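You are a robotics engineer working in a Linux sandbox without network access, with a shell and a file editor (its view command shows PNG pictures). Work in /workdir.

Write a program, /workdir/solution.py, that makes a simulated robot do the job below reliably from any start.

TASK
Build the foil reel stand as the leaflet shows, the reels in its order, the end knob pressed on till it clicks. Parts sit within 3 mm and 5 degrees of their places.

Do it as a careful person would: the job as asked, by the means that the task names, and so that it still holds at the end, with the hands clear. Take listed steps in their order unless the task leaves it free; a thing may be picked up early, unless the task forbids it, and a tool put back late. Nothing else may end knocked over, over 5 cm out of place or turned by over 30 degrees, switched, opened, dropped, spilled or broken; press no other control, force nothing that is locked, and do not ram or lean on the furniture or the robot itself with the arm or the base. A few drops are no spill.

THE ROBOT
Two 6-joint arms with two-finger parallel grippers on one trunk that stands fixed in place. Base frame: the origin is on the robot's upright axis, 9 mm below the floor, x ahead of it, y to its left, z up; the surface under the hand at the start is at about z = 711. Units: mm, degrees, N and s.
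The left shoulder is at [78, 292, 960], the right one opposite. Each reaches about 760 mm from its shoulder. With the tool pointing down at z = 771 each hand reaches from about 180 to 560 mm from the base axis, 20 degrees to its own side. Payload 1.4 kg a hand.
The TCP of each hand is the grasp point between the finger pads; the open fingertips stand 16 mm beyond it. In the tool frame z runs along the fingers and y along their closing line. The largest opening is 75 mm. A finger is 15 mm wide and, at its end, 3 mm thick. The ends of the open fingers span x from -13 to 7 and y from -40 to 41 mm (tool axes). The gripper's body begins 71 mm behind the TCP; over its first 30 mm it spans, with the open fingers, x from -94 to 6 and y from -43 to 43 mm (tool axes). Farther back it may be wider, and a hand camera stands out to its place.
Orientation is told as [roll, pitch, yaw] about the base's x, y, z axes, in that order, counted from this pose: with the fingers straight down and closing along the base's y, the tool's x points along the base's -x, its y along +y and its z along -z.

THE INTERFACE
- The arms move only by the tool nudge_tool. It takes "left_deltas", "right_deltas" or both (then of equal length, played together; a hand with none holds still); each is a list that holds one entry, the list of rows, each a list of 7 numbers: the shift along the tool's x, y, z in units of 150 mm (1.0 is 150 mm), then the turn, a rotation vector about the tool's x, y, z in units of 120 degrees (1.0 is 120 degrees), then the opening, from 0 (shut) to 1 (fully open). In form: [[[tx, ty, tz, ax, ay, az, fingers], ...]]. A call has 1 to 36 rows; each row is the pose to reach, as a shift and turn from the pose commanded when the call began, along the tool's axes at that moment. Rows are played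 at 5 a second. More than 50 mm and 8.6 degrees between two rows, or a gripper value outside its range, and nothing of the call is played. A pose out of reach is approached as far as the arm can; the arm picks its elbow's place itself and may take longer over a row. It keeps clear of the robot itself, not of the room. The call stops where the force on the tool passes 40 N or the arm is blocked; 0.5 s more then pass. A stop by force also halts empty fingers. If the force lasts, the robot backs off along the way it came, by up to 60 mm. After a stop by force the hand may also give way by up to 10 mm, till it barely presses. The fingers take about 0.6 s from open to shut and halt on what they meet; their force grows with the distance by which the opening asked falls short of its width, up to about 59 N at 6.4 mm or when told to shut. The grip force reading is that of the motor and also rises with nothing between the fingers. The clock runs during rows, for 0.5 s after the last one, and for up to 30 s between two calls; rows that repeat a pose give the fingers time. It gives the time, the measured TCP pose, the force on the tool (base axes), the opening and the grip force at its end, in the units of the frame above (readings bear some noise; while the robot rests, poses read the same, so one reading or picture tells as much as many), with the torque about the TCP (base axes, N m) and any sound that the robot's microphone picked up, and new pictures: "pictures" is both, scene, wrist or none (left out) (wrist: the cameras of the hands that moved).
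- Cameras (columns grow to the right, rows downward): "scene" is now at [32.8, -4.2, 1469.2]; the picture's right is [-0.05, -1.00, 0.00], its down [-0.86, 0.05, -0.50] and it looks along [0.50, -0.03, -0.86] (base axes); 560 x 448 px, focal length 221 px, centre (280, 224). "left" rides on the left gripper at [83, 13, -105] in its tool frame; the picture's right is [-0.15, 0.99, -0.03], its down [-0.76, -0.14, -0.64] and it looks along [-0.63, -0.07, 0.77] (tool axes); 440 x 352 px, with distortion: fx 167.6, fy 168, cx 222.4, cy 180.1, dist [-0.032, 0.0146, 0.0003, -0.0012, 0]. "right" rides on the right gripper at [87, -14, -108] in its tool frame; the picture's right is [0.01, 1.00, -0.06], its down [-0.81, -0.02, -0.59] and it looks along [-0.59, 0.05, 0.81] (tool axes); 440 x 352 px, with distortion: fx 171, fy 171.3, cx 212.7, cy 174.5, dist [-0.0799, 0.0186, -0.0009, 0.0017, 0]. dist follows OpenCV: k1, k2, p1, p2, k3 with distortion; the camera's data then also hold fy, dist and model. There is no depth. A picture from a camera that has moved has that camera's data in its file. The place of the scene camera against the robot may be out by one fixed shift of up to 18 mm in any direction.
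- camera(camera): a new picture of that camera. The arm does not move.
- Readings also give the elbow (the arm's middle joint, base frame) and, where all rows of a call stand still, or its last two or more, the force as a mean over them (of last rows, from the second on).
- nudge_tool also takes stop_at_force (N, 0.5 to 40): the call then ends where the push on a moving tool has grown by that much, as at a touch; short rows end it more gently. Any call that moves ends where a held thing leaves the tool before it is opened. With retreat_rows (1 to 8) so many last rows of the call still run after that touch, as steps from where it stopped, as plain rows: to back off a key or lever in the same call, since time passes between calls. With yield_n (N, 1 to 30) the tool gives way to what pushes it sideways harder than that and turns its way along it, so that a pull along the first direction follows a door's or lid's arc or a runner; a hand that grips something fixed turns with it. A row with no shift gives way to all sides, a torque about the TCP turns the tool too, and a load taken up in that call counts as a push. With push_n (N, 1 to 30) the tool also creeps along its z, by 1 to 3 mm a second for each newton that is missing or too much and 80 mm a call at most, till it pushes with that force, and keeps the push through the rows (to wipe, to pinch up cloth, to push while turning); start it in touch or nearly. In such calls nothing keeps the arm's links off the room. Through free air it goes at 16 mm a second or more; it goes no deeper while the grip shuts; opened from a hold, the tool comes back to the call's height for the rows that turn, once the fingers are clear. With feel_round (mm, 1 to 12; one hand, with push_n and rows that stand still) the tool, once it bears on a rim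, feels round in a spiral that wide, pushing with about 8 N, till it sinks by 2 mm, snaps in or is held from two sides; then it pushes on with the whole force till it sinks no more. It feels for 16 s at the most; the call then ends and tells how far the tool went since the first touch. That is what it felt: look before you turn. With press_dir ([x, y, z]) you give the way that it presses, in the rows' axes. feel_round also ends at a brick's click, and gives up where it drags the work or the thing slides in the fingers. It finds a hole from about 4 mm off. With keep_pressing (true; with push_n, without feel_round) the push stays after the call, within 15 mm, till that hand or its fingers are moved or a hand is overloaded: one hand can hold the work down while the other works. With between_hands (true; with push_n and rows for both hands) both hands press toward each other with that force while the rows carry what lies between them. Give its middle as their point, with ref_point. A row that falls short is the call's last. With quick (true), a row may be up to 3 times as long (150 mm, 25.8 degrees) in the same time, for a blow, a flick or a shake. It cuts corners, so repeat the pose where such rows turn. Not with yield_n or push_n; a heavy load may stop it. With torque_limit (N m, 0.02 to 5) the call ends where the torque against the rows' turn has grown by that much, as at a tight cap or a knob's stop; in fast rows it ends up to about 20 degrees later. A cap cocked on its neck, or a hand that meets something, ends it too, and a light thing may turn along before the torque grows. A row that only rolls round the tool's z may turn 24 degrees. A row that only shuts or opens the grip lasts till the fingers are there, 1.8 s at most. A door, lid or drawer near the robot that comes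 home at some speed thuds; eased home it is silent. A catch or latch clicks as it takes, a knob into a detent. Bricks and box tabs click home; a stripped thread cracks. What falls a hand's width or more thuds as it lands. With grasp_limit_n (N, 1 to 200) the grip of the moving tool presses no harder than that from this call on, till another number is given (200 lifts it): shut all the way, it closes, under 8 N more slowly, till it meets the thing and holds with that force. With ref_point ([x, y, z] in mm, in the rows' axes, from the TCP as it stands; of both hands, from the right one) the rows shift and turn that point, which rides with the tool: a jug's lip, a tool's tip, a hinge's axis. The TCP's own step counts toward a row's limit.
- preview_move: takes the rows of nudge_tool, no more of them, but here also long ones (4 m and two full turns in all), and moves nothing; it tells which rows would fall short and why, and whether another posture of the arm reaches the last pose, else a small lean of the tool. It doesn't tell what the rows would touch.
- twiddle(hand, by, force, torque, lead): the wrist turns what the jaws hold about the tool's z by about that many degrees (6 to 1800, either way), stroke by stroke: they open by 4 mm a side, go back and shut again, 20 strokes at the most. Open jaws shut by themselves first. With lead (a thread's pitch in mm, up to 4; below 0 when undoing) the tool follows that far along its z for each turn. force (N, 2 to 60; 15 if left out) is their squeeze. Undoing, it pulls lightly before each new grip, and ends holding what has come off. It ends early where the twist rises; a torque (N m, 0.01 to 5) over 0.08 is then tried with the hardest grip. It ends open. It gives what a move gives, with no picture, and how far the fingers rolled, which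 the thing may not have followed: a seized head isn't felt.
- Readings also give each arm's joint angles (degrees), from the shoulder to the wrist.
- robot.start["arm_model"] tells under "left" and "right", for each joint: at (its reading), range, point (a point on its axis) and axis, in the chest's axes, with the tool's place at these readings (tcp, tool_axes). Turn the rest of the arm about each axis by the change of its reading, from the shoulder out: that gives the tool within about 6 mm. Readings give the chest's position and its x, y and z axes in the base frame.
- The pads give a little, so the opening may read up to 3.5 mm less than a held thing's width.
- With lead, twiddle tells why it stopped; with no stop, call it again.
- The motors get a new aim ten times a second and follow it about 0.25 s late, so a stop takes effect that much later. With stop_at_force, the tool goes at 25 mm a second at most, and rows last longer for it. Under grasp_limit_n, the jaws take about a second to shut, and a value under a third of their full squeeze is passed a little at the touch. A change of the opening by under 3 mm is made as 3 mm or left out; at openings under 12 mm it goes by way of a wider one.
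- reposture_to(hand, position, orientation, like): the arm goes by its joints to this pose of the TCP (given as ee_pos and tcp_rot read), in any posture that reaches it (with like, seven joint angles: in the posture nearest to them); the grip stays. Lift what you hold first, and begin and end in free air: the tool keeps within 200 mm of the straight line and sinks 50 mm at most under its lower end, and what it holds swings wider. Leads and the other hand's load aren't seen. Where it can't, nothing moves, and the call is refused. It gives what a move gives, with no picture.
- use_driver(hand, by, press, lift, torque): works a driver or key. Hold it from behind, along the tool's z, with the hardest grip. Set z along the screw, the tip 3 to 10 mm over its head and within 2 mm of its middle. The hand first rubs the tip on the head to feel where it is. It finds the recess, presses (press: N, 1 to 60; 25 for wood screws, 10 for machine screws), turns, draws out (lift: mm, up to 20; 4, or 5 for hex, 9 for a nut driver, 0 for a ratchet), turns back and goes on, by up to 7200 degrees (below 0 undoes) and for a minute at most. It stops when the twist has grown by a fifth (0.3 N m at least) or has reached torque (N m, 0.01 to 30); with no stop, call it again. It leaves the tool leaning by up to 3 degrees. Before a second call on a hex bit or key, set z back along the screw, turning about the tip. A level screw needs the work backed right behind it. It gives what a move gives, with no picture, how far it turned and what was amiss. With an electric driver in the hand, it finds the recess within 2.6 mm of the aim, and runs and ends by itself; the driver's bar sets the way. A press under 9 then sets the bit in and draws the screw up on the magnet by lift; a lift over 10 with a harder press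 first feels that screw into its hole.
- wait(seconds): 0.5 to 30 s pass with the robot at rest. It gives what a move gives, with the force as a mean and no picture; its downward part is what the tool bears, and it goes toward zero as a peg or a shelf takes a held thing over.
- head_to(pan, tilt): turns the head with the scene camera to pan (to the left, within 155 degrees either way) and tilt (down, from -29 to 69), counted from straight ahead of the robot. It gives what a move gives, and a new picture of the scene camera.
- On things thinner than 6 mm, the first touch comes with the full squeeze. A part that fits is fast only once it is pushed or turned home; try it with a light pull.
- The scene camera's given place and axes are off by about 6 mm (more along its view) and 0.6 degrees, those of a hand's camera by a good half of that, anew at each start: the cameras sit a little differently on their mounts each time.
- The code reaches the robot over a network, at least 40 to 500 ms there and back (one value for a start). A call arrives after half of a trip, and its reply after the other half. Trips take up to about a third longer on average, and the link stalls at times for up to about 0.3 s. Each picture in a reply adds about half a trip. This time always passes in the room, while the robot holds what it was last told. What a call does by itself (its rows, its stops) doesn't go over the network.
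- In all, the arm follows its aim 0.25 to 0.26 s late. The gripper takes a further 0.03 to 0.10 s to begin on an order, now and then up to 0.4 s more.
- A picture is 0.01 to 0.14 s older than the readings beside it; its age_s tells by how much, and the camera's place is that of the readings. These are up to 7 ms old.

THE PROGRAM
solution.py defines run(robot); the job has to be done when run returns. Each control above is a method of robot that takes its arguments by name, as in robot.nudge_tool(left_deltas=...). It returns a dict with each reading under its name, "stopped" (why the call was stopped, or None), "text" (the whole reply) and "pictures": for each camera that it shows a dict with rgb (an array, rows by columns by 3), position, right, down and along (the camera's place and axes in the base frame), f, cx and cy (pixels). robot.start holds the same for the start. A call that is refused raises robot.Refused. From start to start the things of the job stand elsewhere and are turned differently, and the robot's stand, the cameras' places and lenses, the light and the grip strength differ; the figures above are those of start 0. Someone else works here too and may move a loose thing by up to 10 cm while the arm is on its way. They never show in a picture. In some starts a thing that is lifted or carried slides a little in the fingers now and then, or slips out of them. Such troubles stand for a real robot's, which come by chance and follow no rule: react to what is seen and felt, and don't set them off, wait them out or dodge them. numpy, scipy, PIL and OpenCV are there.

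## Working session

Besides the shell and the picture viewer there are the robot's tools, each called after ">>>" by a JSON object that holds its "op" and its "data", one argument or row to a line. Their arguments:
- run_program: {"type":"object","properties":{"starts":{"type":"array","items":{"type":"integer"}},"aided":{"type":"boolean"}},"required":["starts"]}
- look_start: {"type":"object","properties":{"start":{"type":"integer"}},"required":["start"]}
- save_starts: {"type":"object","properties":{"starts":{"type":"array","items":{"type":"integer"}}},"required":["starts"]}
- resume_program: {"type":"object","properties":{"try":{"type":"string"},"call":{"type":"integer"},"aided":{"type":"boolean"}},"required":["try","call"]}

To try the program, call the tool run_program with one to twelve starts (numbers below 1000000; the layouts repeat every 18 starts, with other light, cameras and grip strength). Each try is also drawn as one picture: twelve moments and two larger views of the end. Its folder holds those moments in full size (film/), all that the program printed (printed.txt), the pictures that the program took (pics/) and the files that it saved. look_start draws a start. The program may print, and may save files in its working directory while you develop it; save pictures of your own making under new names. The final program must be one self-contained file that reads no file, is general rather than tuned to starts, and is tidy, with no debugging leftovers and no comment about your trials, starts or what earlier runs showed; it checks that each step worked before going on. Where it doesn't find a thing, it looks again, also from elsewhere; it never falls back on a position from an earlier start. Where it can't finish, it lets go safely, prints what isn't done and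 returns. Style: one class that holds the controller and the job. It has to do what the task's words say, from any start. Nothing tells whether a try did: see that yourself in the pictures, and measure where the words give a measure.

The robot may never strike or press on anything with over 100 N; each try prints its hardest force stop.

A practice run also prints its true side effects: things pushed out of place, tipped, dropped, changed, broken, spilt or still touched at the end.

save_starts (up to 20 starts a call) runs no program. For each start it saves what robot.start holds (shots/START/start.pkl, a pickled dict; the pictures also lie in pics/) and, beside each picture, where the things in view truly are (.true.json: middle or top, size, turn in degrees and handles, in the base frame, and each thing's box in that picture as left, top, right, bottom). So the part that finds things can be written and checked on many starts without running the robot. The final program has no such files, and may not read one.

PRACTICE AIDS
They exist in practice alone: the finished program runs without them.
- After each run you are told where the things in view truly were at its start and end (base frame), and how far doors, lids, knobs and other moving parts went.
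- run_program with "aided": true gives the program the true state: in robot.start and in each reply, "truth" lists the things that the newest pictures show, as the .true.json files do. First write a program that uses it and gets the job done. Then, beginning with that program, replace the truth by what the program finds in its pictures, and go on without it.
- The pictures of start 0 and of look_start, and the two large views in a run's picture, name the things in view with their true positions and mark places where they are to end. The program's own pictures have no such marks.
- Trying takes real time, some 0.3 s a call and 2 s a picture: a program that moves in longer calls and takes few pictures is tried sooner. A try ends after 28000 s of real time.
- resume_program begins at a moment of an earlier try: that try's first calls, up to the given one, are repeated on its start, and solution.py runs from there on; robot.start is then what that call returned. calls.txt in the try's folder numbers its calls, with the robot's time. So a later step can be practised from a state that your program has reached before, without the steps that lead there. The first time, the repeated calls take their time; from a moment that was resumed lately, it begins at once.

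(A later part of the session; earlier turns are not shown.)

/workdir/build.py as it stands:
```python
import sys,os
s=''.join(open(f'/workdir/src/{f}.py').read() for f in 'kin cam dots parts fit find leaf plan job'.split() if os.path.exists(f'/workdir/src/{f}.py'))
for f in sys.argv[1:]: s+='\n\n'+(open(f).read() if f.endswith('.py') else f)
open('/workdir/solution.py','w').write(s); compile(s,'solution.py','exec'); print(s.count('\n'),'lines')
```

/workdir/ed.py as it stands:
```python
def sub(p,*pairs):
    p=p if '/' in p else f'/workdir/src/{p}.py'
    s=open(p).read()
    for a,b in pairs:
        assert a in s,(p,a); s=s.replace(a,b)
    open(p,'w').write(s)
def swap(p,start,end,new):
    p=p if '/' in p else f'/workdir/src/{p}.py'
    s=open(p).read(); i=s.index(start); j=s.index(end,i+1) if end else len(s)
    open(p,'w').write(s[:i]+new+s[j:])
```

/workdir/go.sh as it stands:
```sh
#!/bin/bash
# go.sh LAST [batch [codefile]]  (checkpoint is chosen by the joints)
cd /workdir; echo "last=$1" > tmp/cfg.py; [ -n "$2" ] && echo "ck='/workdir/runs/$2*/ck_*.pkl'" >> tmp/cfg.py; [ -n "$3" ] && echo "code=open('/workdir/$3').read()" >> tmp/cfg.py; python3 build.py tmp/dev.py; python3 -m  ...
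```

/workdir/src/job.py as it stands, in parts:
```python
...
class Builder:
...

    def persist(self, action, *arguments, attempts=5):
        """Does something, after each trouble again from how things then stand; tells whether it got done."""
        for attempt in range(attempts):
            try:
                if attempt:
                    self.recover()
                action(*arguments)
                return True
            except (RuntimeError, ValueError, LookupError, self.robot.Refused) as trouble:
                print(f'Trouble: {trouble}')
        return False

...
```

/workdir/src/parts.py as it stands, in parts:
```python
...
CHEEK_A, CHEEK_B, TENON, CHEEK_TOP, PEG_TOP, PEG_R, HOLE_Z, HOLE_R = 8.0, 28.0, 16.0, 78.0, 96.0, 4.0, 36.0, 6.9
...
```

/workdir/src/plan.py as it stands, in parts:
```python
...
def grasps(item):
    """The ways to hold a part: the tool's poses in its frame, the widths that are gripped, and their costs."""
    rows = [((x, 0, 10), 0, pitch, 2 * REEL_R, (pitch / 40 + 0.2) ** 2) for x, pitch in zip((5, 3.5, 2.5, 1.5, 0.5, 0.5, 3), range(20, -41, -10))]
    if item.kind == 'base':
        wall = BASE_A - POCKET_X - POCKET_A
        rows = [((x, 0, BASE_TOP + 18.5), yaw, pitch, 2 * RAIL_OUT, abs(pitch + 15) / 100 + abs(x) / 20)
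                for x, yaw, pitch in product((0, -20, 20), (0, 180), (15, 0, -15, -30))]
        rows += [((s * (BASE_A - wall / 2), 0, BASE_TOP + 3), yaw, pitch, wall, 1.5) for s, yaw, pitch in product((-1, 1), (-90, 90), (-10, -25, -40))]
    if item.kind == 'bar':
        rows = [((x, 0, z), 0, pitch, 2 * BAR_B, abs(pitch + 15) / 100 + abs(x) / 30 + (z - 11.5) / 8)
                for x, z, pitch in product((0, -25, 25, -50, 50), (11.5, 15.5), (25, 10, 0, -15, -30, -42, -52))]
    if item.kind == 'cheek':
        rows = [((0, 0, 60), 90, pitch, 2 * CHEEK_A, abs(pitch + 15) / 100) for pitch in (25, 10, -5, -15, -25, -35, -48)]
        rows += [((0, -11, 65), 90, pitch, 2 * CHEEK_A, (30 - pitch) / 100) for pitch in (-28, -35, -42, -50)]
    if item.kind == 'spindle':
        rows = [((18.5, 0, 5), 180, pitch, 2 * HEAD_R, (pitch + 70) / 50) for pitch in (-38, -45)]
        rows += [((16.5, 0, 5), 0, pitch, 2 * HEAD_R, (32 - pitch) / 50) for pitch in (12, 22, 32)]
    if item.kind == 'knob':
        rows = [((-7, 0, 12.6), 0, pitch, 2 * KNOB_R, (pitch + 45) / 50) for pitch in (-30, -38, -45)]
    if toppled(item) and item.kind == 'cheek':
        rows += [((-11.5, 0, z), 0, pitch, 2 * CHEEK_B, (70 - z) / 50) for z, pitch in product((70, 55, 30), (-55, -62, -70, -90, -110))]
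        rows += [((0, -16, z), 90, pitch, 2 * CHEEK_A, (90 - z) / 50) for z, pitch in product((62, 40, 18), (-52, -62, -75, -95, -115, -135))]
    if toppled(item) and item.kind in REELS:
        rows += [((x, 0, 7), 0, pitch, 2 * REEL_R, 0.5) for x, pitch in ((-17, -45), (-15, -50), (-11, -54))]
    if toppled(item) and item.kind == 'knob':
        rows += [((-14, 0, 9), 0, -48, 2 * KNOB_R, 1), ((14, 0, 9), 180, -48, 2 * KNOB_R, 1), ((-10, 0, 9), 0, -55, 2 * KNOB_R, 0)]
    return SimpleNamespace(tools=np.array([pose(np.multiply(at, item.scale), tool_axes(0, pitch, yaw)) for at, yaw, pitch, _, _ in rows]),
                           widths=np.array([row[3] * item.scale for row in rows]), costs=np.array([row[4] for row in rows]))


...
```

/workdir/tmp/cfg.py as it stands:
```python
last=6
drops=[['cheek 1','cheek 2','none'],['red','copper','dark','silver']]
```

>>> {"op": "run_program", "data": {
  "starts": [92,93,94,95,96,97],
  "aided": true
}}

```text
start 92: the program ran to its end; ended at 446 s after 223 calls; force stops 0; side effects: none; picture: runs/045_start92/film.png
truly, at the start (base frame, mm): reel stand base middle [575.0, -166.0, 710.0], turned 42.0 degrees; stand cheek middle [485.0, 250.0, 754.0], turned -76.0 degrees; stand cheek middle [501.0, 183.0, 754.0], turned -76.0 degrees; red foil reel middle [369.0, 70.0, 729.0], turned -88.0 degrees; silver foil reel middle [325.0, 251.0, 729.0], turned -98.0 degrees; copper foil reel middle [354.0, 130.0, 729.0], turned -88.0 degrees; dark foil reel middle [339.0, 191.0, 729.0], turned -88.0 degrees; steel spindle middle [418.0, -263.0, 716.0], turned -166.0 degrees; top bar middle [324.0, -92.0, 704.0], turned 114.0 degrees; blue end knob middle [370.0, -65.0, 712.0], turned 104.0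 degrees
truly, at the end (base frame, mm): reel stand base middle [496.0, 2.0, 710.0], turned -90.0 degrees; stand cheek middle [496.0, 73.0, 754.0], turned -91.0 degrees; stand cheek middle [495.0, -70.0, 754.0], turned -90.0 degrees; red foil reel middle [496.0, 47.0, 747.0], turned 0.0 degrees; silver foil reel middle [496.0, 18.0, 747.0], turned 0.0 degrees; copper foil reel middle [495.0, -16.0, 746.0], turned 180.0 degrees; dark foil reel middle [495.0, -48.0, 746.0], turned 0.0 degrees; steel spindle middle [418.0, -263.0, 716.0], turned -166.0 degrees; top bar middle [324.0, -92.0, 704.0], turned 114.0 degrees; blue end knob middle [370.0, -65.0, 712.0], turned 104.0 degrees; leaflet middle [778.0, 73.0, 839.0], turned -75.0 degrees

start 93: the program ran to its end; ended at 438 s after 185 calls; force stops 0; side effects: none; picture: runs/045_start93/film.png
truly, at the start (base frame, mm): reel stand base middle [499.0, 123.0, 716.0], turned 88.0 degrees; stand cheek middle [447.0, 383.0, 760.0], turned -76.0 degrees; stand cheek middle [463.0, 316.0, 760.0], turned -76.0 degrees; red foil reel middle [332.0, 202.0, 735.0], turned -75.0 degrees; silver foil reel middle [287.0, 383.0, 735.0], turned -74.0 degrees; copper foil reel middle [317.0, 262.0, 735.0], turned -74.0 degrees; dark foil reel middle [302.0, 323.0, 735.0], turned -74.0 degrees; steel spindle middle [384.0, -131.0, 722.0], turned 7.0 degrees; top bar middle [504.0, -120.0, 710.0], turned -30.0 degrees; blue end knob middle [334.0, 67.0, 718.0], turned 104.0 degrees
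truly, at the end (base frame, mm): reel stand base middle [451.0, 138.0, 716.0], turned -80.0 degrees; stand cheek middle [363.0, 278.0, 742.0], turned 13.0 degrees; stand cheek middle [464.0, 67.0, 760.0], turned -78.0 degrees; red foil reel middle [332.0, 202.0, 735.0], turned -75.0 degrees; silver foil reel middle [287.0, 383.0, 735.0], turned -74.0 degrees; copper foil reel middle [317.0, 262.0, 735.0], turned 28.0 degrees; dark foil reel middle [302.0, 323.0, 735.0], turned -74.0 degrees; steel spindle middle [384.0, -131.0, 722.0], turned 7.0 degrees; top bar middle [504.0, -120.0, 710.0], turned -30.0 degrees; blue end knob middle [334.0, 67.0, 718.0], turned 104.0 degrees

start 94: the program ran to its end; ended at 351 s after 177 calls; force stops 0; side effects: none; picture: runs/045_start94/film.png
truly, at the start (base frame, mm): reel stand base middle [445.0, -272.0, 722.0], turned 103.0 degrees; stand cheek middle [513.0, 100.0, 767.0], turned -101.0 degrees; stand cheek middle [500.0, 31.0, 767.0], turned -101.0 degrees; copper foil reel middle [344.0, 45.0, 741.0], turned 71.0 degrees; silver foil reel middle [368.0, 167.0, 741.0], turned -104.0 degrees; red foil reel middle [333.0, -16.0, 741.0], turned 102.0 degrees; dark foil reel middle [356.0, 106.0, 741.0], turned 71.0 degrees; steel spindle middle [239.0, -340.0, 728.0], turned -11.0 degrees; top bar middle [285.0, -296.0, 716.0], turned -99.0 degrees; blue end knob middle [278.0, -140.0, 724.0], turned 159.0 degrees
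truly, at the end (base frame, mm): reel stand base middle [406.0, -181.0, 722.0], turned -100.0 degrees; stand cheek middle [419.0, -109.0, 767.0], turned -100.0 degrees; stand cheek middle [394.0, -253.0, 767.0], turned -100.0 degrees; copper foil reel middle [414.0, -136.0, 759.0], turned 170.0 degrees; silver foil reel middle [409.0, -166.0, 759.0], turned 170.0 degrees; red foil reel middle [403.0, -199.0, 759.0], turned 170.0 degrees; dark foil reel middle [397.0, -230.0, 759.0], turned 166.0 degrees; steel spindle middle [239.0, -340.0, 728.0], turned -11.0 degrees; top bar middle [285.0, -296.0, 716.0], turned -99.0 degrees; blue end knob middle [278.0, -140.0, 724.0], turned 159.0 degrees; leaflet middle [711.0, -241.0, 841.0], turned -109.0 degrees

start 95: the program ran to its end; ended at 168 s after 64 calls; force stops 0; side effects: none; picture: runs/045_start95/film.png
truly, at the start (base frame, mm): reel stand base middle [569.0, -137.0, 713.0], turned 133.0 degrees; stand cheek middle [612.0, 159.0, 755.0], turned -95.0 degrees; stand cheek middle [606.0, 92.0, 755.0], turned -95.0 degrees; copper foil reel middle [450.0, 88.0, 731.0], turned 80.0 degrees; silver foil reel middle [461.0, 211.0, 731.0], turned 87.0 degrees; red foil reel middle [445.0, 26.0, 731.0], turned 80.0 degrees; dark foil reel middle [456.0, 150.0, 731.0], turned 80.0 degrees; steel spindle middle [386.0, -305.0, 718.0], turned -6.0 degrees; top bar middle [559.0, -340.0, 707.0], turned 160.0 degrees; blue end knob middle [403.0, -103.0, 714.0], turned -95.0 degrees
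truly, at the end (base frame, mm): reel stand base middle [542.0, -55.0, 713.0], turned -99.0 degrees; stand cheek middle [612.0, 159.0, 755.0], turned -95.0 degrees; stand cheek middle [666.0, -43.0, 706.0], turned 32.0 degrees; copper foil reel middle [450.0, 88.0, 731.0], turned 80.0 degrees; silver foil reel middle [461.0, 211.0, 731.0], turned 87.0 degrees; red foil reel middle [445.0, 26.0, 731.0], turned 80.0 degrees; dark foil reel middle [456.0, 150.0, 731.0], turned 80.0 degrees; steel spindle middle [386.0, -305.0, 718.0], turned -6.0 degrees; top bar middle [559.0, -340.0, 707.0], turned 160.0 degrees; blue end knob middle [403.0, -103.0, 714.0], turned -95.0 degrees

start 96: the program ran to its end; ended at 185 s after 82 calls; force stops 0; side effects: none; picture: runs/045_start96/film.png
truly, at the start (base frame, mm): reel stand base middle [543.0, -124.0, 709.0], turned -113.0 degrees; stand cheek middle [620.0, 148.0, 752.0], turned -102.0 degrees; stand cheek middle [607.0, 82.0, 752.0], turned -102.0 degrees; red foil reel middle [439.0, 36.0, 727.0], turned -113.0 degrees; silver foil reel middle [477.0, 218.0, 727.0], turned 74.0 degrees; copper foil reel middle [451.0, 97.0, 727.0], turned -113.0 degrees; dark foil reel middle [464.0, 158.0, 727.0], turned -113.0 degrees; steel spindle middle [341.0, -286.0, 714.0], turned 170.0 degrees; top bar middle [496.0, -393.0, 703.0], turned -157.0 degrees; blue end knob middle [382.0, -87.0, 711.0], turned -102.0 degrees; leaflet middle [765.0, -214.0, 820.0], turned -97.0 degrees
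truly, at the end (base frame, mm): reel stand base middle [518.0, -59.0, 709.0], turned -110.0 degrees; stand cheek middle [693.0, 76.0, 726.0], turned -108.0 degrees; stand cheek middle [493.0, -124.0, 752.0], turned -109.0 degrees; red foil reel middle [439.0, 36.0, 727.0], turned -113.0 degrees; silver foil reel middle [477.0, 218.0, 727.0], turned 74.0 degrees; copper foil reel middle [451.0, 97.0, 727.0], turned -113.0 degrees; dark foil reel middle [464.0, 158.0, 727.0], turned -113.0 degrees; steel spindle middle [341.0, -286.0, 714.0], turned 170.0 degrees; top bar middle [496.0, -393.0, 703.0], turned -157.0 degrees; blue end knob middle [382.0, -87.0, 711.0], turned -102.0 degrees

start 97: the program ran to its end; ended at 464 s after 210 calls; force stops 0; side effects: none; picture: runs/045_start97/film.png
truly, at the start (base frame, mm): reel stand base middle [570.0, 87.0, 716.0], turned 106.0 degrees; stand cheek middle [476.0, 354.0, 759.0], turned -76.0 degrees; stand cheek middle [492.0, 288.0, 759.0], turned -76.0 degrees; copper foil reel middle [345.0, 235.0, 735.0], turned 20.0 degrees; silver foil reel middle [316.0, 356.0, 735.0], turned 7.0 degrees; red foil reel middle [360.0, 175.0, 735.0], turned 20.0 degrees; dark foil reel middle [331.0, 296.0, 735.0], turned 20.0 degrees; steel spindle middle [409.0, -158.0, 722.0], turned -166.0 degrees; top bar middle [574.0, -179.0, 710.0], turned 42.0 degrees; blue end knob middle [361.0, 40.0, 718.0], turned -76.0 degrees; leaflet middle [738.0, 240.0, 845.0], turned -80.0 degrees
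truly, at the end (base frame, mm): reel stand base middle [509.0, 111.0, 716.0], turned -112.0 degrees; stand cheek middle [535.0, 177.0, 759.0], turned -112.0 degrees; stand cheek middle [482.0, 45.0, 759.0], turned -112.0 degrees; copper foil reel middle [526.0, 154.0, 752.0], turned -22.0 degrees; silver foil reel middle [515.0, 126.0, 753.0], turned -22.0 degrees; red foil reel middle [503.0, 95.0, 752.0], turned 158.0 degrees; dark foil reel middle [491.0, 66.0, 752.0], turned -22.0 degrees; steel spindle middle [409.0, -158.0, 722.0], turned -166.0 degrees; top bar middle [574.0, -179.0, 710.0], turned 42.0 degrees; blue end knob middle [361.0, 40.0, 718.0], turned -76.0 degrees; leaflet middle [738.0, 240.0, 845.0], turned -80.0 degrees
```

```bash
cd /workdir && ./sm 045 "" 14
```

```text
runs/045_start92: ba26 ch49 ch69 re86 da108 co182 si203 sp222 
 118 PRINT drop dark [420.1 114.6 140.7]
 !! 119 nudge_tool None [heard: thud]
 PRINT Trouble: the dark is not where it was [(play, 1315), (read, 2032), (read, 1298)]
 132 found dark [418.3 85.4 31.1] tilt 47 [([414.0, 85.0, 726.0], 138)]
 PRINT Trouble: the fingers missed the dark [(set_reel, 1702), (fetch, 1608), (pinch, 1585)]
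runs/045_start93: ba26 ch97 ch126 
 !! 33 nudge_tool stopped in row 6 (left hand): the held thing left the tool; the commanded pose is now the measured one [heard: thud]
 PRINT Trouble: the base is not where it was [(play, 1315), (read, 2032), (read, 1298)]
 41 found base [512.6 123 14.6] tilt 0 [([507.0, 122.0, 716.0], 0)]
 PRINT Trouble: the fingers missed the base [(shift, 1868), (fetch, 1608), (pinch, 1585)]
 51 fit base 0.04/299 0.11/291 None
 51 fit base 0.04/299 0.11/291 None
 PRINT Trouble: the base is not where it was [(fetch, 1608), (pinch, 1577), (refit_stand, 1537)]
 55 found base [551.2 35.9 14.6] tilt 0 [([547.0, 36.0, 716.0], 0)]
 !! 63 nudge_tool stopped in row 5 (left hand): the held thing left the tool; the commanded pose is now the measured one []
 PRINT Trouble: the base is not where it was [(play, 1315), (read, 2032), (read, 1298)]
 71 found base [555.7 43.8 14.6] tilt 0 [([551.0, 44.0, 716.0], 0)]
 108 SLID cheek [1.5 -5 -22.4 0.1 -0.3 -3.2]
 133 PRINT drop cheek 2 [458.9 301.7 86.5]
 PRINT Trouble: the cheek is not where it was [(play, 1315), (read, 2032), (read, 1298)]
runs/045_start94: ba26 ch39 ch58 co76 da96 re135 si153 sp176 
 103 PRINT drop dark [366.5 107 82.1]
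 PRINT Trouble: the dark is not where it was [(play, 1315), (read, 2032), (read, 1298)]
 117 found dark [365.2 105.9 34.1] tilt 2 [([356.0, 105.0, 741.0], 90)]
runs/045_start95: ba26 ch37 
 33 SLID base [0.5 2.7 -4.5 2.8 -0.3 0 ]
 49 PRINT drop cheek 1 [570.9 -50.8 101.7]
 PRINT Trouble: the cheek is not where it was [(play, 1315), (read, 2032), (read, 1298)]
 62 found cheek [662.2 -51.2 8.2] tilt 90 [([666.0, -43.0, 706.0], 90)]
 PRINT Trouble: no arm can take the cheek to its place [(set_cheek, 1684), (fetch, 1608), (pinch, 1570)]
 PRINT Trouble: no arm can take the cheek to its place [(set_cheek, 1684), (fetch, 1608), (pinch, 1570)]
 PRINT Trouble: no arm can take the cheek to its place [(set_cheek, 1684), (fetch, 1608), (pinch, 1570)]
 PRINT Trouble: no arm can take the cheek to its place [(set_cheek, 1684), (fetch, 1608), (pinch, 1570)]
 PRINT Not done Not fitted: cheek 1, cheek 2, copper, dark, red, silver, spindle, knob, bar []
runs/045_start96: ba26 ch39 ch60 
 67 PRINT drop cheek 2 [603.7 96.4 75.5]
 PRINT Trouble: the cheek is not where it was [(play, 1315), (read, 2032), (read, 1298)]
 80 found cheek [693.4 74.8 31.8] tilt 98 [([693.0, 76.0, 726.0], 98)]
 PRINT Trouble: no arm can take the cheek to its place [(set_cheek, 1684), (fetch, 1608), (pinch, 1570)]
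 PRINT Trouble: no arm can take the cheek to its place [(set_cheek, 1684), (fetch, 1608), (pinch, 1570)]
 PRINT Trouble: no arm can take the cheek to its place [(set_cheek, 1684), (fetch, 1608), (pinch, 1570)]
 PRINT Trouble: no arm can take the cheek to its place [(set_cheek, 1684), (fetch, 1608), (pinch, 1570)]
 PRINT Not done Not fitted: cheek 2, red, dark, copper, silver, spindle, knob, bar []
runs/045_start97: ba26 ch39 ch55 co71 da89 re125 si148 sp209 
 47 SLID cheek [3.4 -1.6 1.4 0.2 0.4 0.1]
 62 SLID cheek [4 -2 1.3 0.5 -0.2 -0.1]
 96 PRINT drop dark [316 297.2 67 ]
 PRINT Trouble: the dark is not where it was [(play, 1315), (read, 2032), (read, 1298)]
 108 found dark [315.8 294.7 33.2] tilt 0 [([332.0, 291.0, 735.0], 90)]
```

```bash
cd /workdir && ./lg 93 300 | cut -c1-150 | grep -v "CK\|settle" | sed -n '2,140p'
```

```text
 26 look left 8 [-8.8 8.9 7 -0.1 0.3 -0.5]
 26 fit leaflet 0.98/282 [0.9 2.6 -0.6 0.2 0.3 0.2]
 order (['red', 'silver', 'copper', 'dark'], np.float64(0.5971303840375887))
 ['red', 'silver', 'copper', 'dark'] 0.975
 28 fit base 0.98/290 [-0.3 0.2 0.5 0 0 0 ]
 31 fingers left 0 47.2 50.4 [0.6 -0.2 0.1]
 !! 33 nudge_tool stopped in row 6 (left hand): the held thing left the tool; the commanded pose is now the measured one ['heard: thud']
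 PRINT Trouble: the base is not where it was [('play', 1315), ('read', 2032), ('read', 1298)]
 33 recover
 34 fingers left 3.0 4.0 0.1 [-0.1 -0.3 0 ]
 41 found base [512.6 123 14.6] tilt 0 [([507.0, 122.0, 716.0], 0)]
 44 fit base 0.98/306 [-0.3 0.6 0.3 0 0 -0.1]
 46 fingers left 0 0.0 38.8 [2.4 -0.7 0 ]
 PRINT Trouble: the fingers missed the base [('shift', 1868), ('fetch', 1608), ('pinch', 1585)]
 46 recover
 47 fingers left 3.0 4.0 0.2 [-0.1 -0.2 0 ]
 51 fit base 0.04/299 0.11/291 None
 51 fit base 0.04/299 0.11/291 None
 PRINT Trouble: the base is not where it was [('fetch', 1608), ('pinch', 1577), ('refit_stand', 1537)]
 51 recover
 55 found base [551.2 35.9 14.6] tilt 0 [([547.0, 36.0, 716.0], 0)]
 58 fit base 0.89/326 0.90/327 [0.5 0 0 0 0 -0.1]
 59 slide [0.2 4 -1 0.4 -0.4 -0.1]
 61 fingers left 0 22.7 50.0 [0.5 -0.3 0.3]
 62 slide [0.2 2.5 -3.5 0.9 -0.1 0 ]
 !! 63 nudge_tool stopped in row 5 (left hand): the held thing left the tool; the commanded pose is now the measured one []
 PRINT Trouble: the base is not where it was [('play', 1315), ('read', 2032), ('read', 1298)]
 63 recover
 64 fingers left 3.0 4.0 0.2 [0.3 0.6 -0.4]
 71 found base [555.7 43.8 14.6] tilt 0 [([551.0, 44.0, 716.0], 0)]
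 74 fit base 0.86/329 0.87/329 [0.7 0 0 0 0 0 ]
 75 slide [-1.9 3.6 -0.8 0.5 -0.2 -0.1]
 78 fingers left 0 22.7 50.1 [-0.2 -0.3 0 ]
 81 fit base 0.66/142 0.66/145 0.64/143 0.30/144 0.09/168 [-0.2 -0.2 -0.2 -0.4 0.5 -0.3]
 82 slide [-1.5 -1.4 4 0.1 0.1 -0.4]
 83 fingers left 37.7 37.8 0.0 [3.2 -1.6 2.2]
 85 fit base 0.96/285 [-1.7 -0.8 0.1 0 0 -0.8]
 87 fit base 0.99/314 [-0.6 0.3 0.4 0 0.1 0 ]
 90 fingers left 0 46.8 50.6 [-0.2 0.8 -0.1]
 93 fit base 0.93/356 [0 -0.2 -0.1 0 0.4 -0.1]
 94 slide [-0.7 -2.9 5.3 -0.6 0.5 -0.1]
 95 fingers left 61.8 61.9 0.2 [4 -2 -0.1]
 97 fit base 0.93/306 [0.7 -4.1 0.2 0 0 -0.1]
 99 fit cheek 1.00/41 [0 -0.1 0 0 0 0.3]
 102 fingers left 0 15.1 50.0 [0 0 0.]
 105 fit cheek 0.44/43 0.50/49 0.76/45 0.93/44 [8.2 0.6 20.5 -0.3 -0.1 -0.3]
 108 fit cheek 0.41/137 0.86/153 0.87/154 0.86/154 0.87/153 0.81/162 0.53/136 [8.2 -1.3 21.2 0.9 0.4 3 ]
 108 SLID cheek [1.5 -5 -22.4 0.1 -0.3 -3.2]
 108 fit base 0.94/333 [0.3 -0.2 0 0 0 0 ]
 113 slide [3.4 4.5 9.3 1 -1.5 0.4]
 113 offset cheek [2.7 1.9 -0.4 1 -1.5 0.4]
 116 fit cheek 0.96/53 [0.7 0.3 -1.1 0.1 -0.8 -0.2]
 116 fit base 0.93/294 [-0.1 -0.2 0.2 0 0 -0.1]
 120 slide [3.2 -1.2 5.9 -0.6 -1 -1.1]
 120 offset cheek [1.7 1.9 -3.9 -0.6 -1 -1.1]
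 121 slide [1.5 0.8 6.5 0.1 -0.6 -0.8]
 122 slide [0.4 1.5 5.3 0.4 -0.5 -0.7]
 123 offset cheek [1.2 1.4 2.1 0.1 -0.5 -0.7]
 124 fingers left 29.8 29.5 0.0 [-0.1 0 0.2]
 126 fit base 0.95/259 [0.4 0.1 0 0 0 0.1]
 126 fit cheek 0.96/42 [-0.1 -0.2 0.2 0 0 1.5]
 126 offset cheek [-0.1 -0.2 0.2 0 0 1.5]
 128 fit cheek 0.98/47 [0.3 -0.3 0.1 0 0 0.5]
 131 fingers left 0 15.1 49.7 [0 -0.1 0.1]
 133 PRINT drop cheek 2 [458.9 301.7 86.5]
 134 fingers left 25.1 24.8 0.1 [-0.9 1.1 0.3]
 PRINT Trouble: the cheek is not where it was [('play', 1315), ('read', 2032), ('read', 1298)]
 135 recover
 136 fingers left 3.0 4.0 0.0 [0 0 0.1]
 144 look right 21 None
 147 found cheek [553.4 297.5 8.2] tilt 90 [([549.0, 298.0, 709.0], 90)]
 149 fit cheek 0.96/149 [-0.1 -0.1 0.5 0 0 0.2]
 156 fingers left 0 54.4 50.4 [0 0.1 -0.1]
 159 fit cheek 0.87/124 0.88/124 0.86/124 0.86/124 0.83/124 [1.6 0.3 5.6 0 0 -0.2]
 159 SLID cheek [-0.4 0.4 -5.8 0 0 0.2]
 160 slide [0.3 0.2 4.6 0 -0.1 0.1]
 161 fingers left 69.0 69.1 0.1 [-0.5 0.2 -3.8]
 163 fit cheek 0.93/147 [-0.3 -0.3 0.2 0.1 0 0 ]
 165 fit cheek 0.88/132 0.87/137 [-0.2 0.2 0.7 0 0 -0.1]
 167 fingers left 0 54.4 50.4 [0.7 0.7 -0.3]
 !! 169 nudge_tool stopped in row 23 (left hand): the held thing left the tool; the commanded pose is now the measured one []
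 PRINT Trouble: the cheek is not where it was [('play', 1315), ('read', 2032), ('read', 1298)]
 169 recover
 170 fingers left 3.0 4.0 0.0 [0 -0.5 -0.1]
 183 found cheek [367.9 279.2 41.3] tilt 52 [([363.0, 278.0, 742.0], 52)]
 PRINT Trouble: no arm can take the cheek to its place [('set_cheek', 1684), ('fetch', 1608), ('pinch', 1570)]
 183 recover
 PRINT Trouble: no arm can take the cheek to its place [('set_cheek', 1684), ('fetch', 1608), ('pinch', 1570)]
 184 recover
 PRINT Trouble: no arm can take the cheek to its place [('set_cheek', 1684), ('fetch', 1608), ('pinch', 1570)]
 184 recover
 PRINT Not done Not fitted: cheek 2, red, dark, copper, silver, spindle, knob, bar []
```

```bash
cd /workdir && python3 - <<'E'
from ed import *
sub('plan',("""        rows = [((0, 0, 60), 90, pitch, 2 * CHEEK_A, abs(pitch + 15) / 100) for pitch in (25, 10, -5, -15, -25, -35, -48)]
        rows += [((0, -11, 65), 90, pitch, 2 * CHEEK_A, (30 - pitch) / 100) for pitch in (-28, -35, -42, -50)]
""","""        rows = [((0, y, z), 90, pitch, 2 * CHEEK_A, abs(pitch + 15) / 100 + (z - 48) / 20)
                for (y, z), pitch in product(((0, 48), (-11, 52), (0, 60), (-11, 65)), (25, 10, -5, -15, -26, -35, -42, -50))]
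"""))
sub('job',("attempts=5","attempts=8"))
E
cat dry.sh; grep -n "che\|pitch" tmp/dry.py | head
```

```text
cd /workdir; (./py tmp/dry.py 9 0 1 2 3 4 5 6 7 8 > tmp/o1 2>&1 &  ./py tmp/dry.py 9 9 10 11 12 13 14 15 16 17 > tmp/o2 2>&1; wait); cat tmp/o1 tmp/o2 | sed -E 's/ (cop|dar|red|sil):([lr])-?[0-9]+/ \2/g'
25:        s.robot.w[h.arm.hand]=h.width; s.out.append('%s:%s%d'%(item.kind[:3],h.arm.hand[0],round(np.degrees(np.arcsin(h.grasp[2,0]))))+('e' if item.kind=='base' and h.width<30 or item.kind=='cheek' and h.width>30 else '')+('(%.0f)'%h.cost if h.cost>3 else '')); return super().pinch(item,h)
```

```bash
cd /workdir && sed -i "s/+('(%.0f)'%h.cost if h.cost>3 else '')/+('@%d'%round(h.grasp[2,3]\/item.scale) if item.kind=='cheek' else '')+('(%.0f)'%h.cost if h.cost>3 else '')/" tmp/dry.py && bash dry.sh | cut -c1-150
```

```text
0 439,-120,-100 bas:r-30 che:l-42@52 che:l-35@48 l r r l spi:r22 brace1.8 kno:l-45 spi:r22 r r r r bar:r-15 | 160 calls 386s cpu 10
1 374,-297,-96 che:r-42@52 che:r-35@48 r r r r spi:r12 brace1.8 kno:l-45 spi:r12 r r r r bar:r0 | 147 calls 348s cpu 9
2 500,0,-89 bas:r-30 bas:r-25e che:l-42@52 che:l-26@48 l r r l spi:r22 brace1.7 kno:l-45 spi:r-38 r r l l bar:l-42 | 169 calls 399s cpu 11
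3 460,140,-89 bas:l15 che:l-15@48 che:l-15@48 l l l l spi:r-38 brace1.8 kno:l-38 spi:r-38 l l l l bar:l-42 | 158 calls 370s cpu 9
4 439,-120,-100 bas:r-15 che:l-42@52 che:l-35@48 l r r r spi:r32 brace1.8 kno:l-45 spi:r22 r r r r bar:r-15 | 157 calls 376s cpu 10
5 540,-60,-100 bas:r-30 che:l-42@52 che:l-35@52 l r r l spi:r22 brace1.7 kno:l-45 spi:r-38 r r r l(3) bar:r-30 | 160 calls 395s cpu 8
6 520,-59,-109 bas:r-30 che:l-42@52 che:l-35@48 l r r l spi:r-38(3) brace1.7 kno:l-38 spi:r-38 r r r l bar:r-42 | 162 calls 389s cpu 7
7 500,120,-109 bas:l-30 che:l-15@48 che:l-15@48 l l l l spi:r-38(3) brace1.7 kno:l-30(4) spi:r-38 l l l l bar:r-42 | 157 calls 390s cpu 11
8 500,-80,-100 bar:r-15 bas:r-15 che:l-42@52 che:l-35@48 l r r l spi:r32 brace1.7 kno:l-45 spi:r-38 r r r l bar:r-30 | 171 calls 422s cpu 14
9 480,20,-89 bas:l-30 che:l-35@48 che:l-26@48 l r l l spi:r22 brace1.8 kno:l-45 spi:r-38 r r l l bar:r-42 | 162 calls 389s cpu 11
10 540,60,-89 bas:r-40e bas:r-30 bas:r-25e(3) che:l-35@48 che:l-26@48 l l l l spi:r22(3) brace1.6 kno:l-45 spi:r-38(3) r(4) l l l bar:r-15 bar:l-42 | 
11 459,139,-70 bas:l0 che:l-15@48 che:l-15@48 l l l l spi:r12 brace1.9 kno:l-45 spi:r22 l l l l bar:l-42 | 157 calls 359s cpu 10
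12 419,-280,-100 bas:r0 che:r-42@52 che:r-35@48 r r r r spi:r12 brace1.8 kno:l-45 spi:r12 r r r r bar:r-15 | 156 calls 367s cpu 9
13 520,-40,-100 bas:r-30 bas:r-40e che:l-42@52 che:l-35@48 l r r l spi:r22 brace1.7 kno:l-45 spi:r-38 r r r l bar:r-42 | 169 calls 408s cpu 12
14 460,-40,-89 bas:r-15 che:l-42@52 che:l-26@48 l r r l spi:r22 brace1.7 kno:l-45 spi:r22 r r r l bar:r-30 | 161 calls 393s cpu 10
15 480,-60,-100 bas:r-15 bas:r-15 che:l-42@52 che:l-35@48 l r r l spi:r32 brace1.7 kno:l-45 spi:r-38 r r r l bar:r-30 | 170 calls 424s cpu 13
16 460,-119,-109 bas:r-15 che:l-42@52 che:l-35@48 l r r l spi:r32 brace1.8 kno:l-45 spi:r-38 r r r r bar:r-15 | 159 calls 376s cpu 9
17 420,-40,-89 bas:r-15 che:l-35@48 che:l-15@48 l r r l spi:r22 brace1.7 kno:l-45 spi:r22 r r r l bar:r-15 | 160 calls 385s cpu 9
```

```bash
cd /workdir && ./go.sh 99; echo "drops=[['spindle','knob','bar'],['red','copper','silver','none','knob','bar']]" >> tmp/cfg.py
```

```text
2087 lines
```

>>> {"op": "run_program", "data": {
  "starts": [98,99,100,101,102,103,104,105],
  "aided": true
}}

```text
start 98: the program ran to its end; ended at 818 s after 328 calls; force stops 0; side effects: none; picture: runs/046_start98/film.png
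truly, at the start (base frame, mm): reel stand base middle [554.0, -326.0, 721.0], turned -83.0 degrees; stand cheek middle [570.0, 117.0, 765.0], turned -94.0 degrees; stand cheek middle [565.0, 50.0, 765.0], turned -94.0 degrees; copper foil reel middle [410.0, 43.0, 740.0], turned 2.0 degrees; silver foil reel middle [418.0, 167.0, 740.0], turned -10.0 degrees; red foil reel middle [405.0, -18.0, 740.0], turned 2.0 degrees; dark foil reel middle [414.0, 105.0, 740.0], turned 2.0 degrees; steel spindle middle [352.0, -351.0, 727.0], turned 177.0 degrees; top bar middle [435.0, -247.0, 715.0], turned 80.0 degrees; blue end knob middle [366.0, -148.0, 723.0], turned -94.0 degrees
truly, at the end (base frame, mm): reel stand base middle [527.0, -103.0, 721.0], turned -90.0 degrees; stand cheek middle [527.0, -33.0, 765.0], turned -90.0 degrees; stand cheek middle [526.0, -175.0, 765.0], turned -90.0 degrees; copper foil reel middle [527.0, -57.0, 757.0], turned 0.0 degrees; silver foil reel middle [527.0, -88.0, 757.0], turned 0.0 degrees; red foil reel middle [527.0, -120.0, 757.0], turned 0.0 degrees; dark foil reel middle [527.0, -151.0, 757.0], turned 180.0 degrees; steel spindle middle [454.0, -346.0, 716.0], turned -6.0 degrees; top bar middle [435.0, -247.0, 715.0], turned 80.0 degrees; blue end knob middle [366.0, -148.0, 723.0], turned -94.0 degrees

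start 99: the program ran to its end; ended at 244 s after 100 calls; force stops 0; side effects: reel copper was dropped, not set down; picture: runs/046_start99/film.png
truly, at the start (base frame, mm): reel stand base middle [523.0, 20.0, 726.0], turned -75.0 degrees; stand cheek middle [494.0, 269.0, 771.0], turned -85.0 degrees; stand cheek middle [501.0, 199.0, 771.0], turned -85.0 degrees; copper foil reel middle [348.0, 169.0, 745.0], turned 75.0 degrees; silver foil reel middle [336.0, 292.0, 745.0], turned 104.0 degrees; red foil reel middle [354.0, 107.0, 745.0], turned 73.0 degrees; dark foil reel middle [342.0, 230.0, 745.0], turned 73.0 degrees; steel spindle middle [356.0, -230.0, 732.0], turned -174.0 degrees; top bar middle [581.0, -261.0, 720.0], turned -65.0 degrees; blue end knob middle [337.0, -27.0, 728.0], turned 175.0 degrees
truly, at the end (base frame, mm): reel stand base middle [467.0, 13.0, 726.0], turned -91.0 degrees; stand cheek middle [467.0, 86.0, 771.0], turned -91.0 degrees; stand cheek middle [465.0, -59.0, 771.0], turned -91.0 degrees; copper foil reel middle [423.0, 170.0, 726.0], turned -98.0 degrees; silver foil reel middle [336.0, 292.0, 745.0], turned 104.0 degrees; red foil reel middle [354.0, 107.0, 745.0], turned 73.0 degrees; dark foil reel middle [342.0, 230.0, 745.0], turned 73.0 degrees; steel spindle middle [356.0, -230.0, 732.0], turned -174.0 degrees; top bar middle [581.0, -261.0, 720.0], turned -65.0 degrees; blue end knob middle [337.0, -27.0, 728.0], turned 175.0 degrees

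start 100: the simulator could not run this start; take another

start 101: the program ran to its end; ended at 622 s after 313 calls; force stops 0; side effects: none; picture: runs/046_start101/film.png
truly, at the start (base frame, mm): reel stand base middle [478.0, 157.0, 719.0], turned -85.0 degrees; stand cheek middle [433.0, 365.0, 764.0], turned -76.0 degrees; stand cheek middle [450.0, 297.0, 764.0], turned -76.0 degrees; red foil reel middle [318.0, 185.0, 738.0], turned 174.0 degrees; silver foil reel middle [274.0, 366.0, 738.0], turned 108.0 degrees; copper foil reel middle [303.0, 245.0, 738.0], turned 174.0 degrees; dark foil reel middle [288.0, 305.0, 738.0], turned -92.0 degrees; steel spindle middle [368.0, -149.0, 725.0], turned 13.0 degrees; top bar middle [523.0, -82.0, 713.0], turned -39.0 degrees; blue end knob middle [320.0, 50.0, 721.0], turned 104.0 degrees; leaflet middle [711.0, 248.0, 846.0], turned -74.0 degrees
truly, at the end (base frame, mm):

start 102: the program ran to its end; ended at 624 s after 259 calls; force stops 0; side effects: reel silver was dropped, not set down; picture: runs/046_start102/film.png
truly, at the start (base frame, mm): reel stand base middle [468.0, -243.0, 721.0], turned -16.0 degrees; stand cheek middle [552.0, 30.0, 766.0], turned -100.0 degrees; stand cheek middle [540.0, -39.0, 766.0], turned -100.0 degrees; red foil reel middle [374.0, -90.0, 741.0], turned 81.0 degrees; silver foil reel middle [405.0, 93.0, 741.0], turned -11.0 degrees; copper foil reel middle [385.0, -29.0, 741.0], turned 81.0 degrees; dark foil reel middle [395.0, 32.0, 741.0], turned 81.0 degrees; steel spindle middle [289.0, -417.0, 727.0], turned -10.0 degrees; top bar middle [409.0, -510.0, 715.0], turned -162.0 degrees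; blue end knob middle [323.0, -215.0, 724.0], turned 80.0 degrees; leaflet middle [709.0, -374.0, 848.0], turned -101.0 degrees
truly, at the end (base frame, mm): reel stand base middle [419.0, -284.0, 721.0], turned -100.0 degrees; stand cheek middle [432.0, -212.0, 766.0], turned -100.0 degrees; stand cheek middle [407.0, -356.0, 766.0], turned -100.0 degrees; red foil reel middle [428.0, -235.0, 759.0], turned 170.0 degrees; silver foil reel middle [459.0, -173.0, 736.0], turned 82.0 degrees; copper foil reel middle [416.0, -301.0, 759.0], turned 170.0 degrees; dark foil reel middle [411.0, -333.0, 759.0], turned 170.0 degrees; steel spindle middle [289.0, -417.0, 727.0], turned -10.0 degrees; top bar middle [409.0, -510.0, 715.0], turned -162.0 degrees; blue end knob middle [323.0, -215.0, 724.0], turned 80.0 degrees

start 103: the program ran to its end; ended at 379 s after 175 calls; force stops 0; side effects: none; picture: runs/046_start103/film.png
truly, at the start (base frame, mm): reel stand base middle [571.0, -132.0, 726.0], turned -11.0 degrees; stand cheek middle [576.0, 202.0, 770.0], turned -87.0 degrees; stand cheek middle [580.0, 133.0, 770.0], turned -87.0 degrees; red foil reel middle [429.0, 47.0, 745.0], turned 102.0 degrees; silver foil reel middle [420.0, 233.0, 745.0], turned 90.0 degrees; copper foil reel middle [426.0, 109.0, 745.0], turned 102.0 degrees; dark foil reel middle [423.0, 171.0, 745.0], turned 102.0 degrees; steel spindle middle [415.0, -290.0, 732.0], turned -4.0 degrees; top bar middle [345.0, -189.0, 720.0], turned 85.0 degrees; blue end knob middle [405.0, -86.0, 728.0], turned 93.0 degrees
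truly, at the end (base frame, mm): reel stand base middle [526.0, -54.0, 726.0], turned -100.0 degrees; stand cheek middle [538.0, 18.0, 770.0], turned -100.0 degrees; stand cheek middle [513.0, -124.0, 770.0], turned -102.0 degrees; red foil reel middle [534.0, -6.0, 763.0], turned -10.0 degrees; silver foil reel middle [420.0, 233.0, 745.0], turned 90.0 degrees; copper foil reel middle [493.0, 102.0, 726.0], turned -160.0 degrees; dark foil reel middle [518.0, -101.0, 763.0], turned 170.0 degrees; steel spindle middle [415.0, -290.0, 732.0], turned -4.0 degrees; top bar middle [345.0, -189.0, 720.0], turned 85.0 degrees; blue end knob middle [405.0, -86.0, 728.0], turned 93.0 degrees

start 104: the program ran to its end; ended at 642 s after 284 calls; force stops 0; side effects: none; picture: runs/046_start104/film.png
truly, at the start (base frame, mm): reel stand base middle [477.0, -119.0, 713.0], turned -151.0 degrees; stand cheek middle [492.0, 185.0, 757.0], turned -90.0 degrees; stand cheek middle [492.0, 117.0, 757.0], turned -90.0 degrees; red foil reel middle [338.0, 37.0, 732.0], turned -107.0 degrees; silver foil reel middle [337.0, 223.0, 732.0], turned 123.0 degrees; copper foil reel middle [338.0, 99.0, 732.0], turned -107.0 degrees; dark foil reel middle [337.0, 161.0, 732.0], turned -108.0 degrees; steel spindle middle [310.0, -299.0, 719.0], turned -1.0 degrees; top bar middle [472.0, -325.0, 707.0], turned 168.0 degrees; blue end knob middle [309.0, -95.0, 716.0], turned 90.0 degrees
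truly, at the end (base frame, mm): reel stand base middle [461.0, -29.0, 713.0], turned -89.0 degrees; stand cheek middle [460.0, 43.0, 757.0], turned -89.0 degrees; stand cheek middle [461.0, -100.0, 757.0], turned -89.0 degrees; red foil reel middle [460.0, 20.0, 751.0], turned 1.0 degrees; silver foil reel middle [460.0, -10.0, 751.0], turned 1.0 degrees; copper foil reel middle [460.0, -39.0, 751.0], turned -179.0 degrees; dark foil reel middle [461.0, -68.0, 751.0], turned -179.0 degrees; steel spindle middle [460.0, -38.0, 753.0], turned -1.0 degrees; top bar middle [472.0, -325.0, 707.0], turned 168.0 degrees; blue end knob middle [434.0, 156.0, 711.0], turned -179.0 degrees

start 105: the program ran to its end; ended at 777 s after 257 calls; force stops 0; side effects: reel red was dropped, not set down; picture: runs/046_start105/film.png
truly, at the start (base frame, mm): reel stand base middle [508.0, -110.0, 719.0], turned 56.0 degrees; stand cheek middle [572.0, 170.0, 762.0], turned -104.0 degrees; stand cheek middle [557.0, 105.0, 762.0], turned -104.0 degrees; copper foil reel middle [402.0, 124.0, 738.0], turned -106.0 degrees; silver foil reel middle [431.0, 245.0, 738.0], turned -106.0 degrees; red foil reel middle [387.0, 64.0, 738.0], turned -106.0 degrees; dark foil reel middle [417.0, 185.0, 738.0], turned -106.0 degrees; steel spindle middle [278.0, -255.0, 725.0], turned -15.0 degrees; top bar middle [360.0, -344.0, 714.0], turned -93.0 degrees; blue end knob middle [327.0, -57.0, 721.0], turned -104.0 degrees
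truly, at the end (base frame, mm): reel stand base middle [418.0, -97.0, 719.0], turned -100.0 degrees; stand cheek middle [429.0, -28.0, 762.0], turned -100.0 degrees; stand cheek middle [406.0, -166.0, 762.0], turned -100.0 degrees; copper foil reel middle [426.0, -51.0, 755.0], turned -10.0 degrees; silver foil reel middle [431.0, 245.0, 738.0], turned -106.0 degrees; red foil reel middle [410.0, -96.0, 746.0], turned 88.0 degrees; dark foil reel middle [410.0, -144.0, 755.0], turned 170.0 degrees; steel spindle middle [278.0, -255.0, 725.0], turned -15.0 degrees; top bar middle [360.0, -344.0, 714.0], turned -93.0 degrees; blue end knob middle [327.0, -57.0, 721.0], turned -104.0 degrees
```

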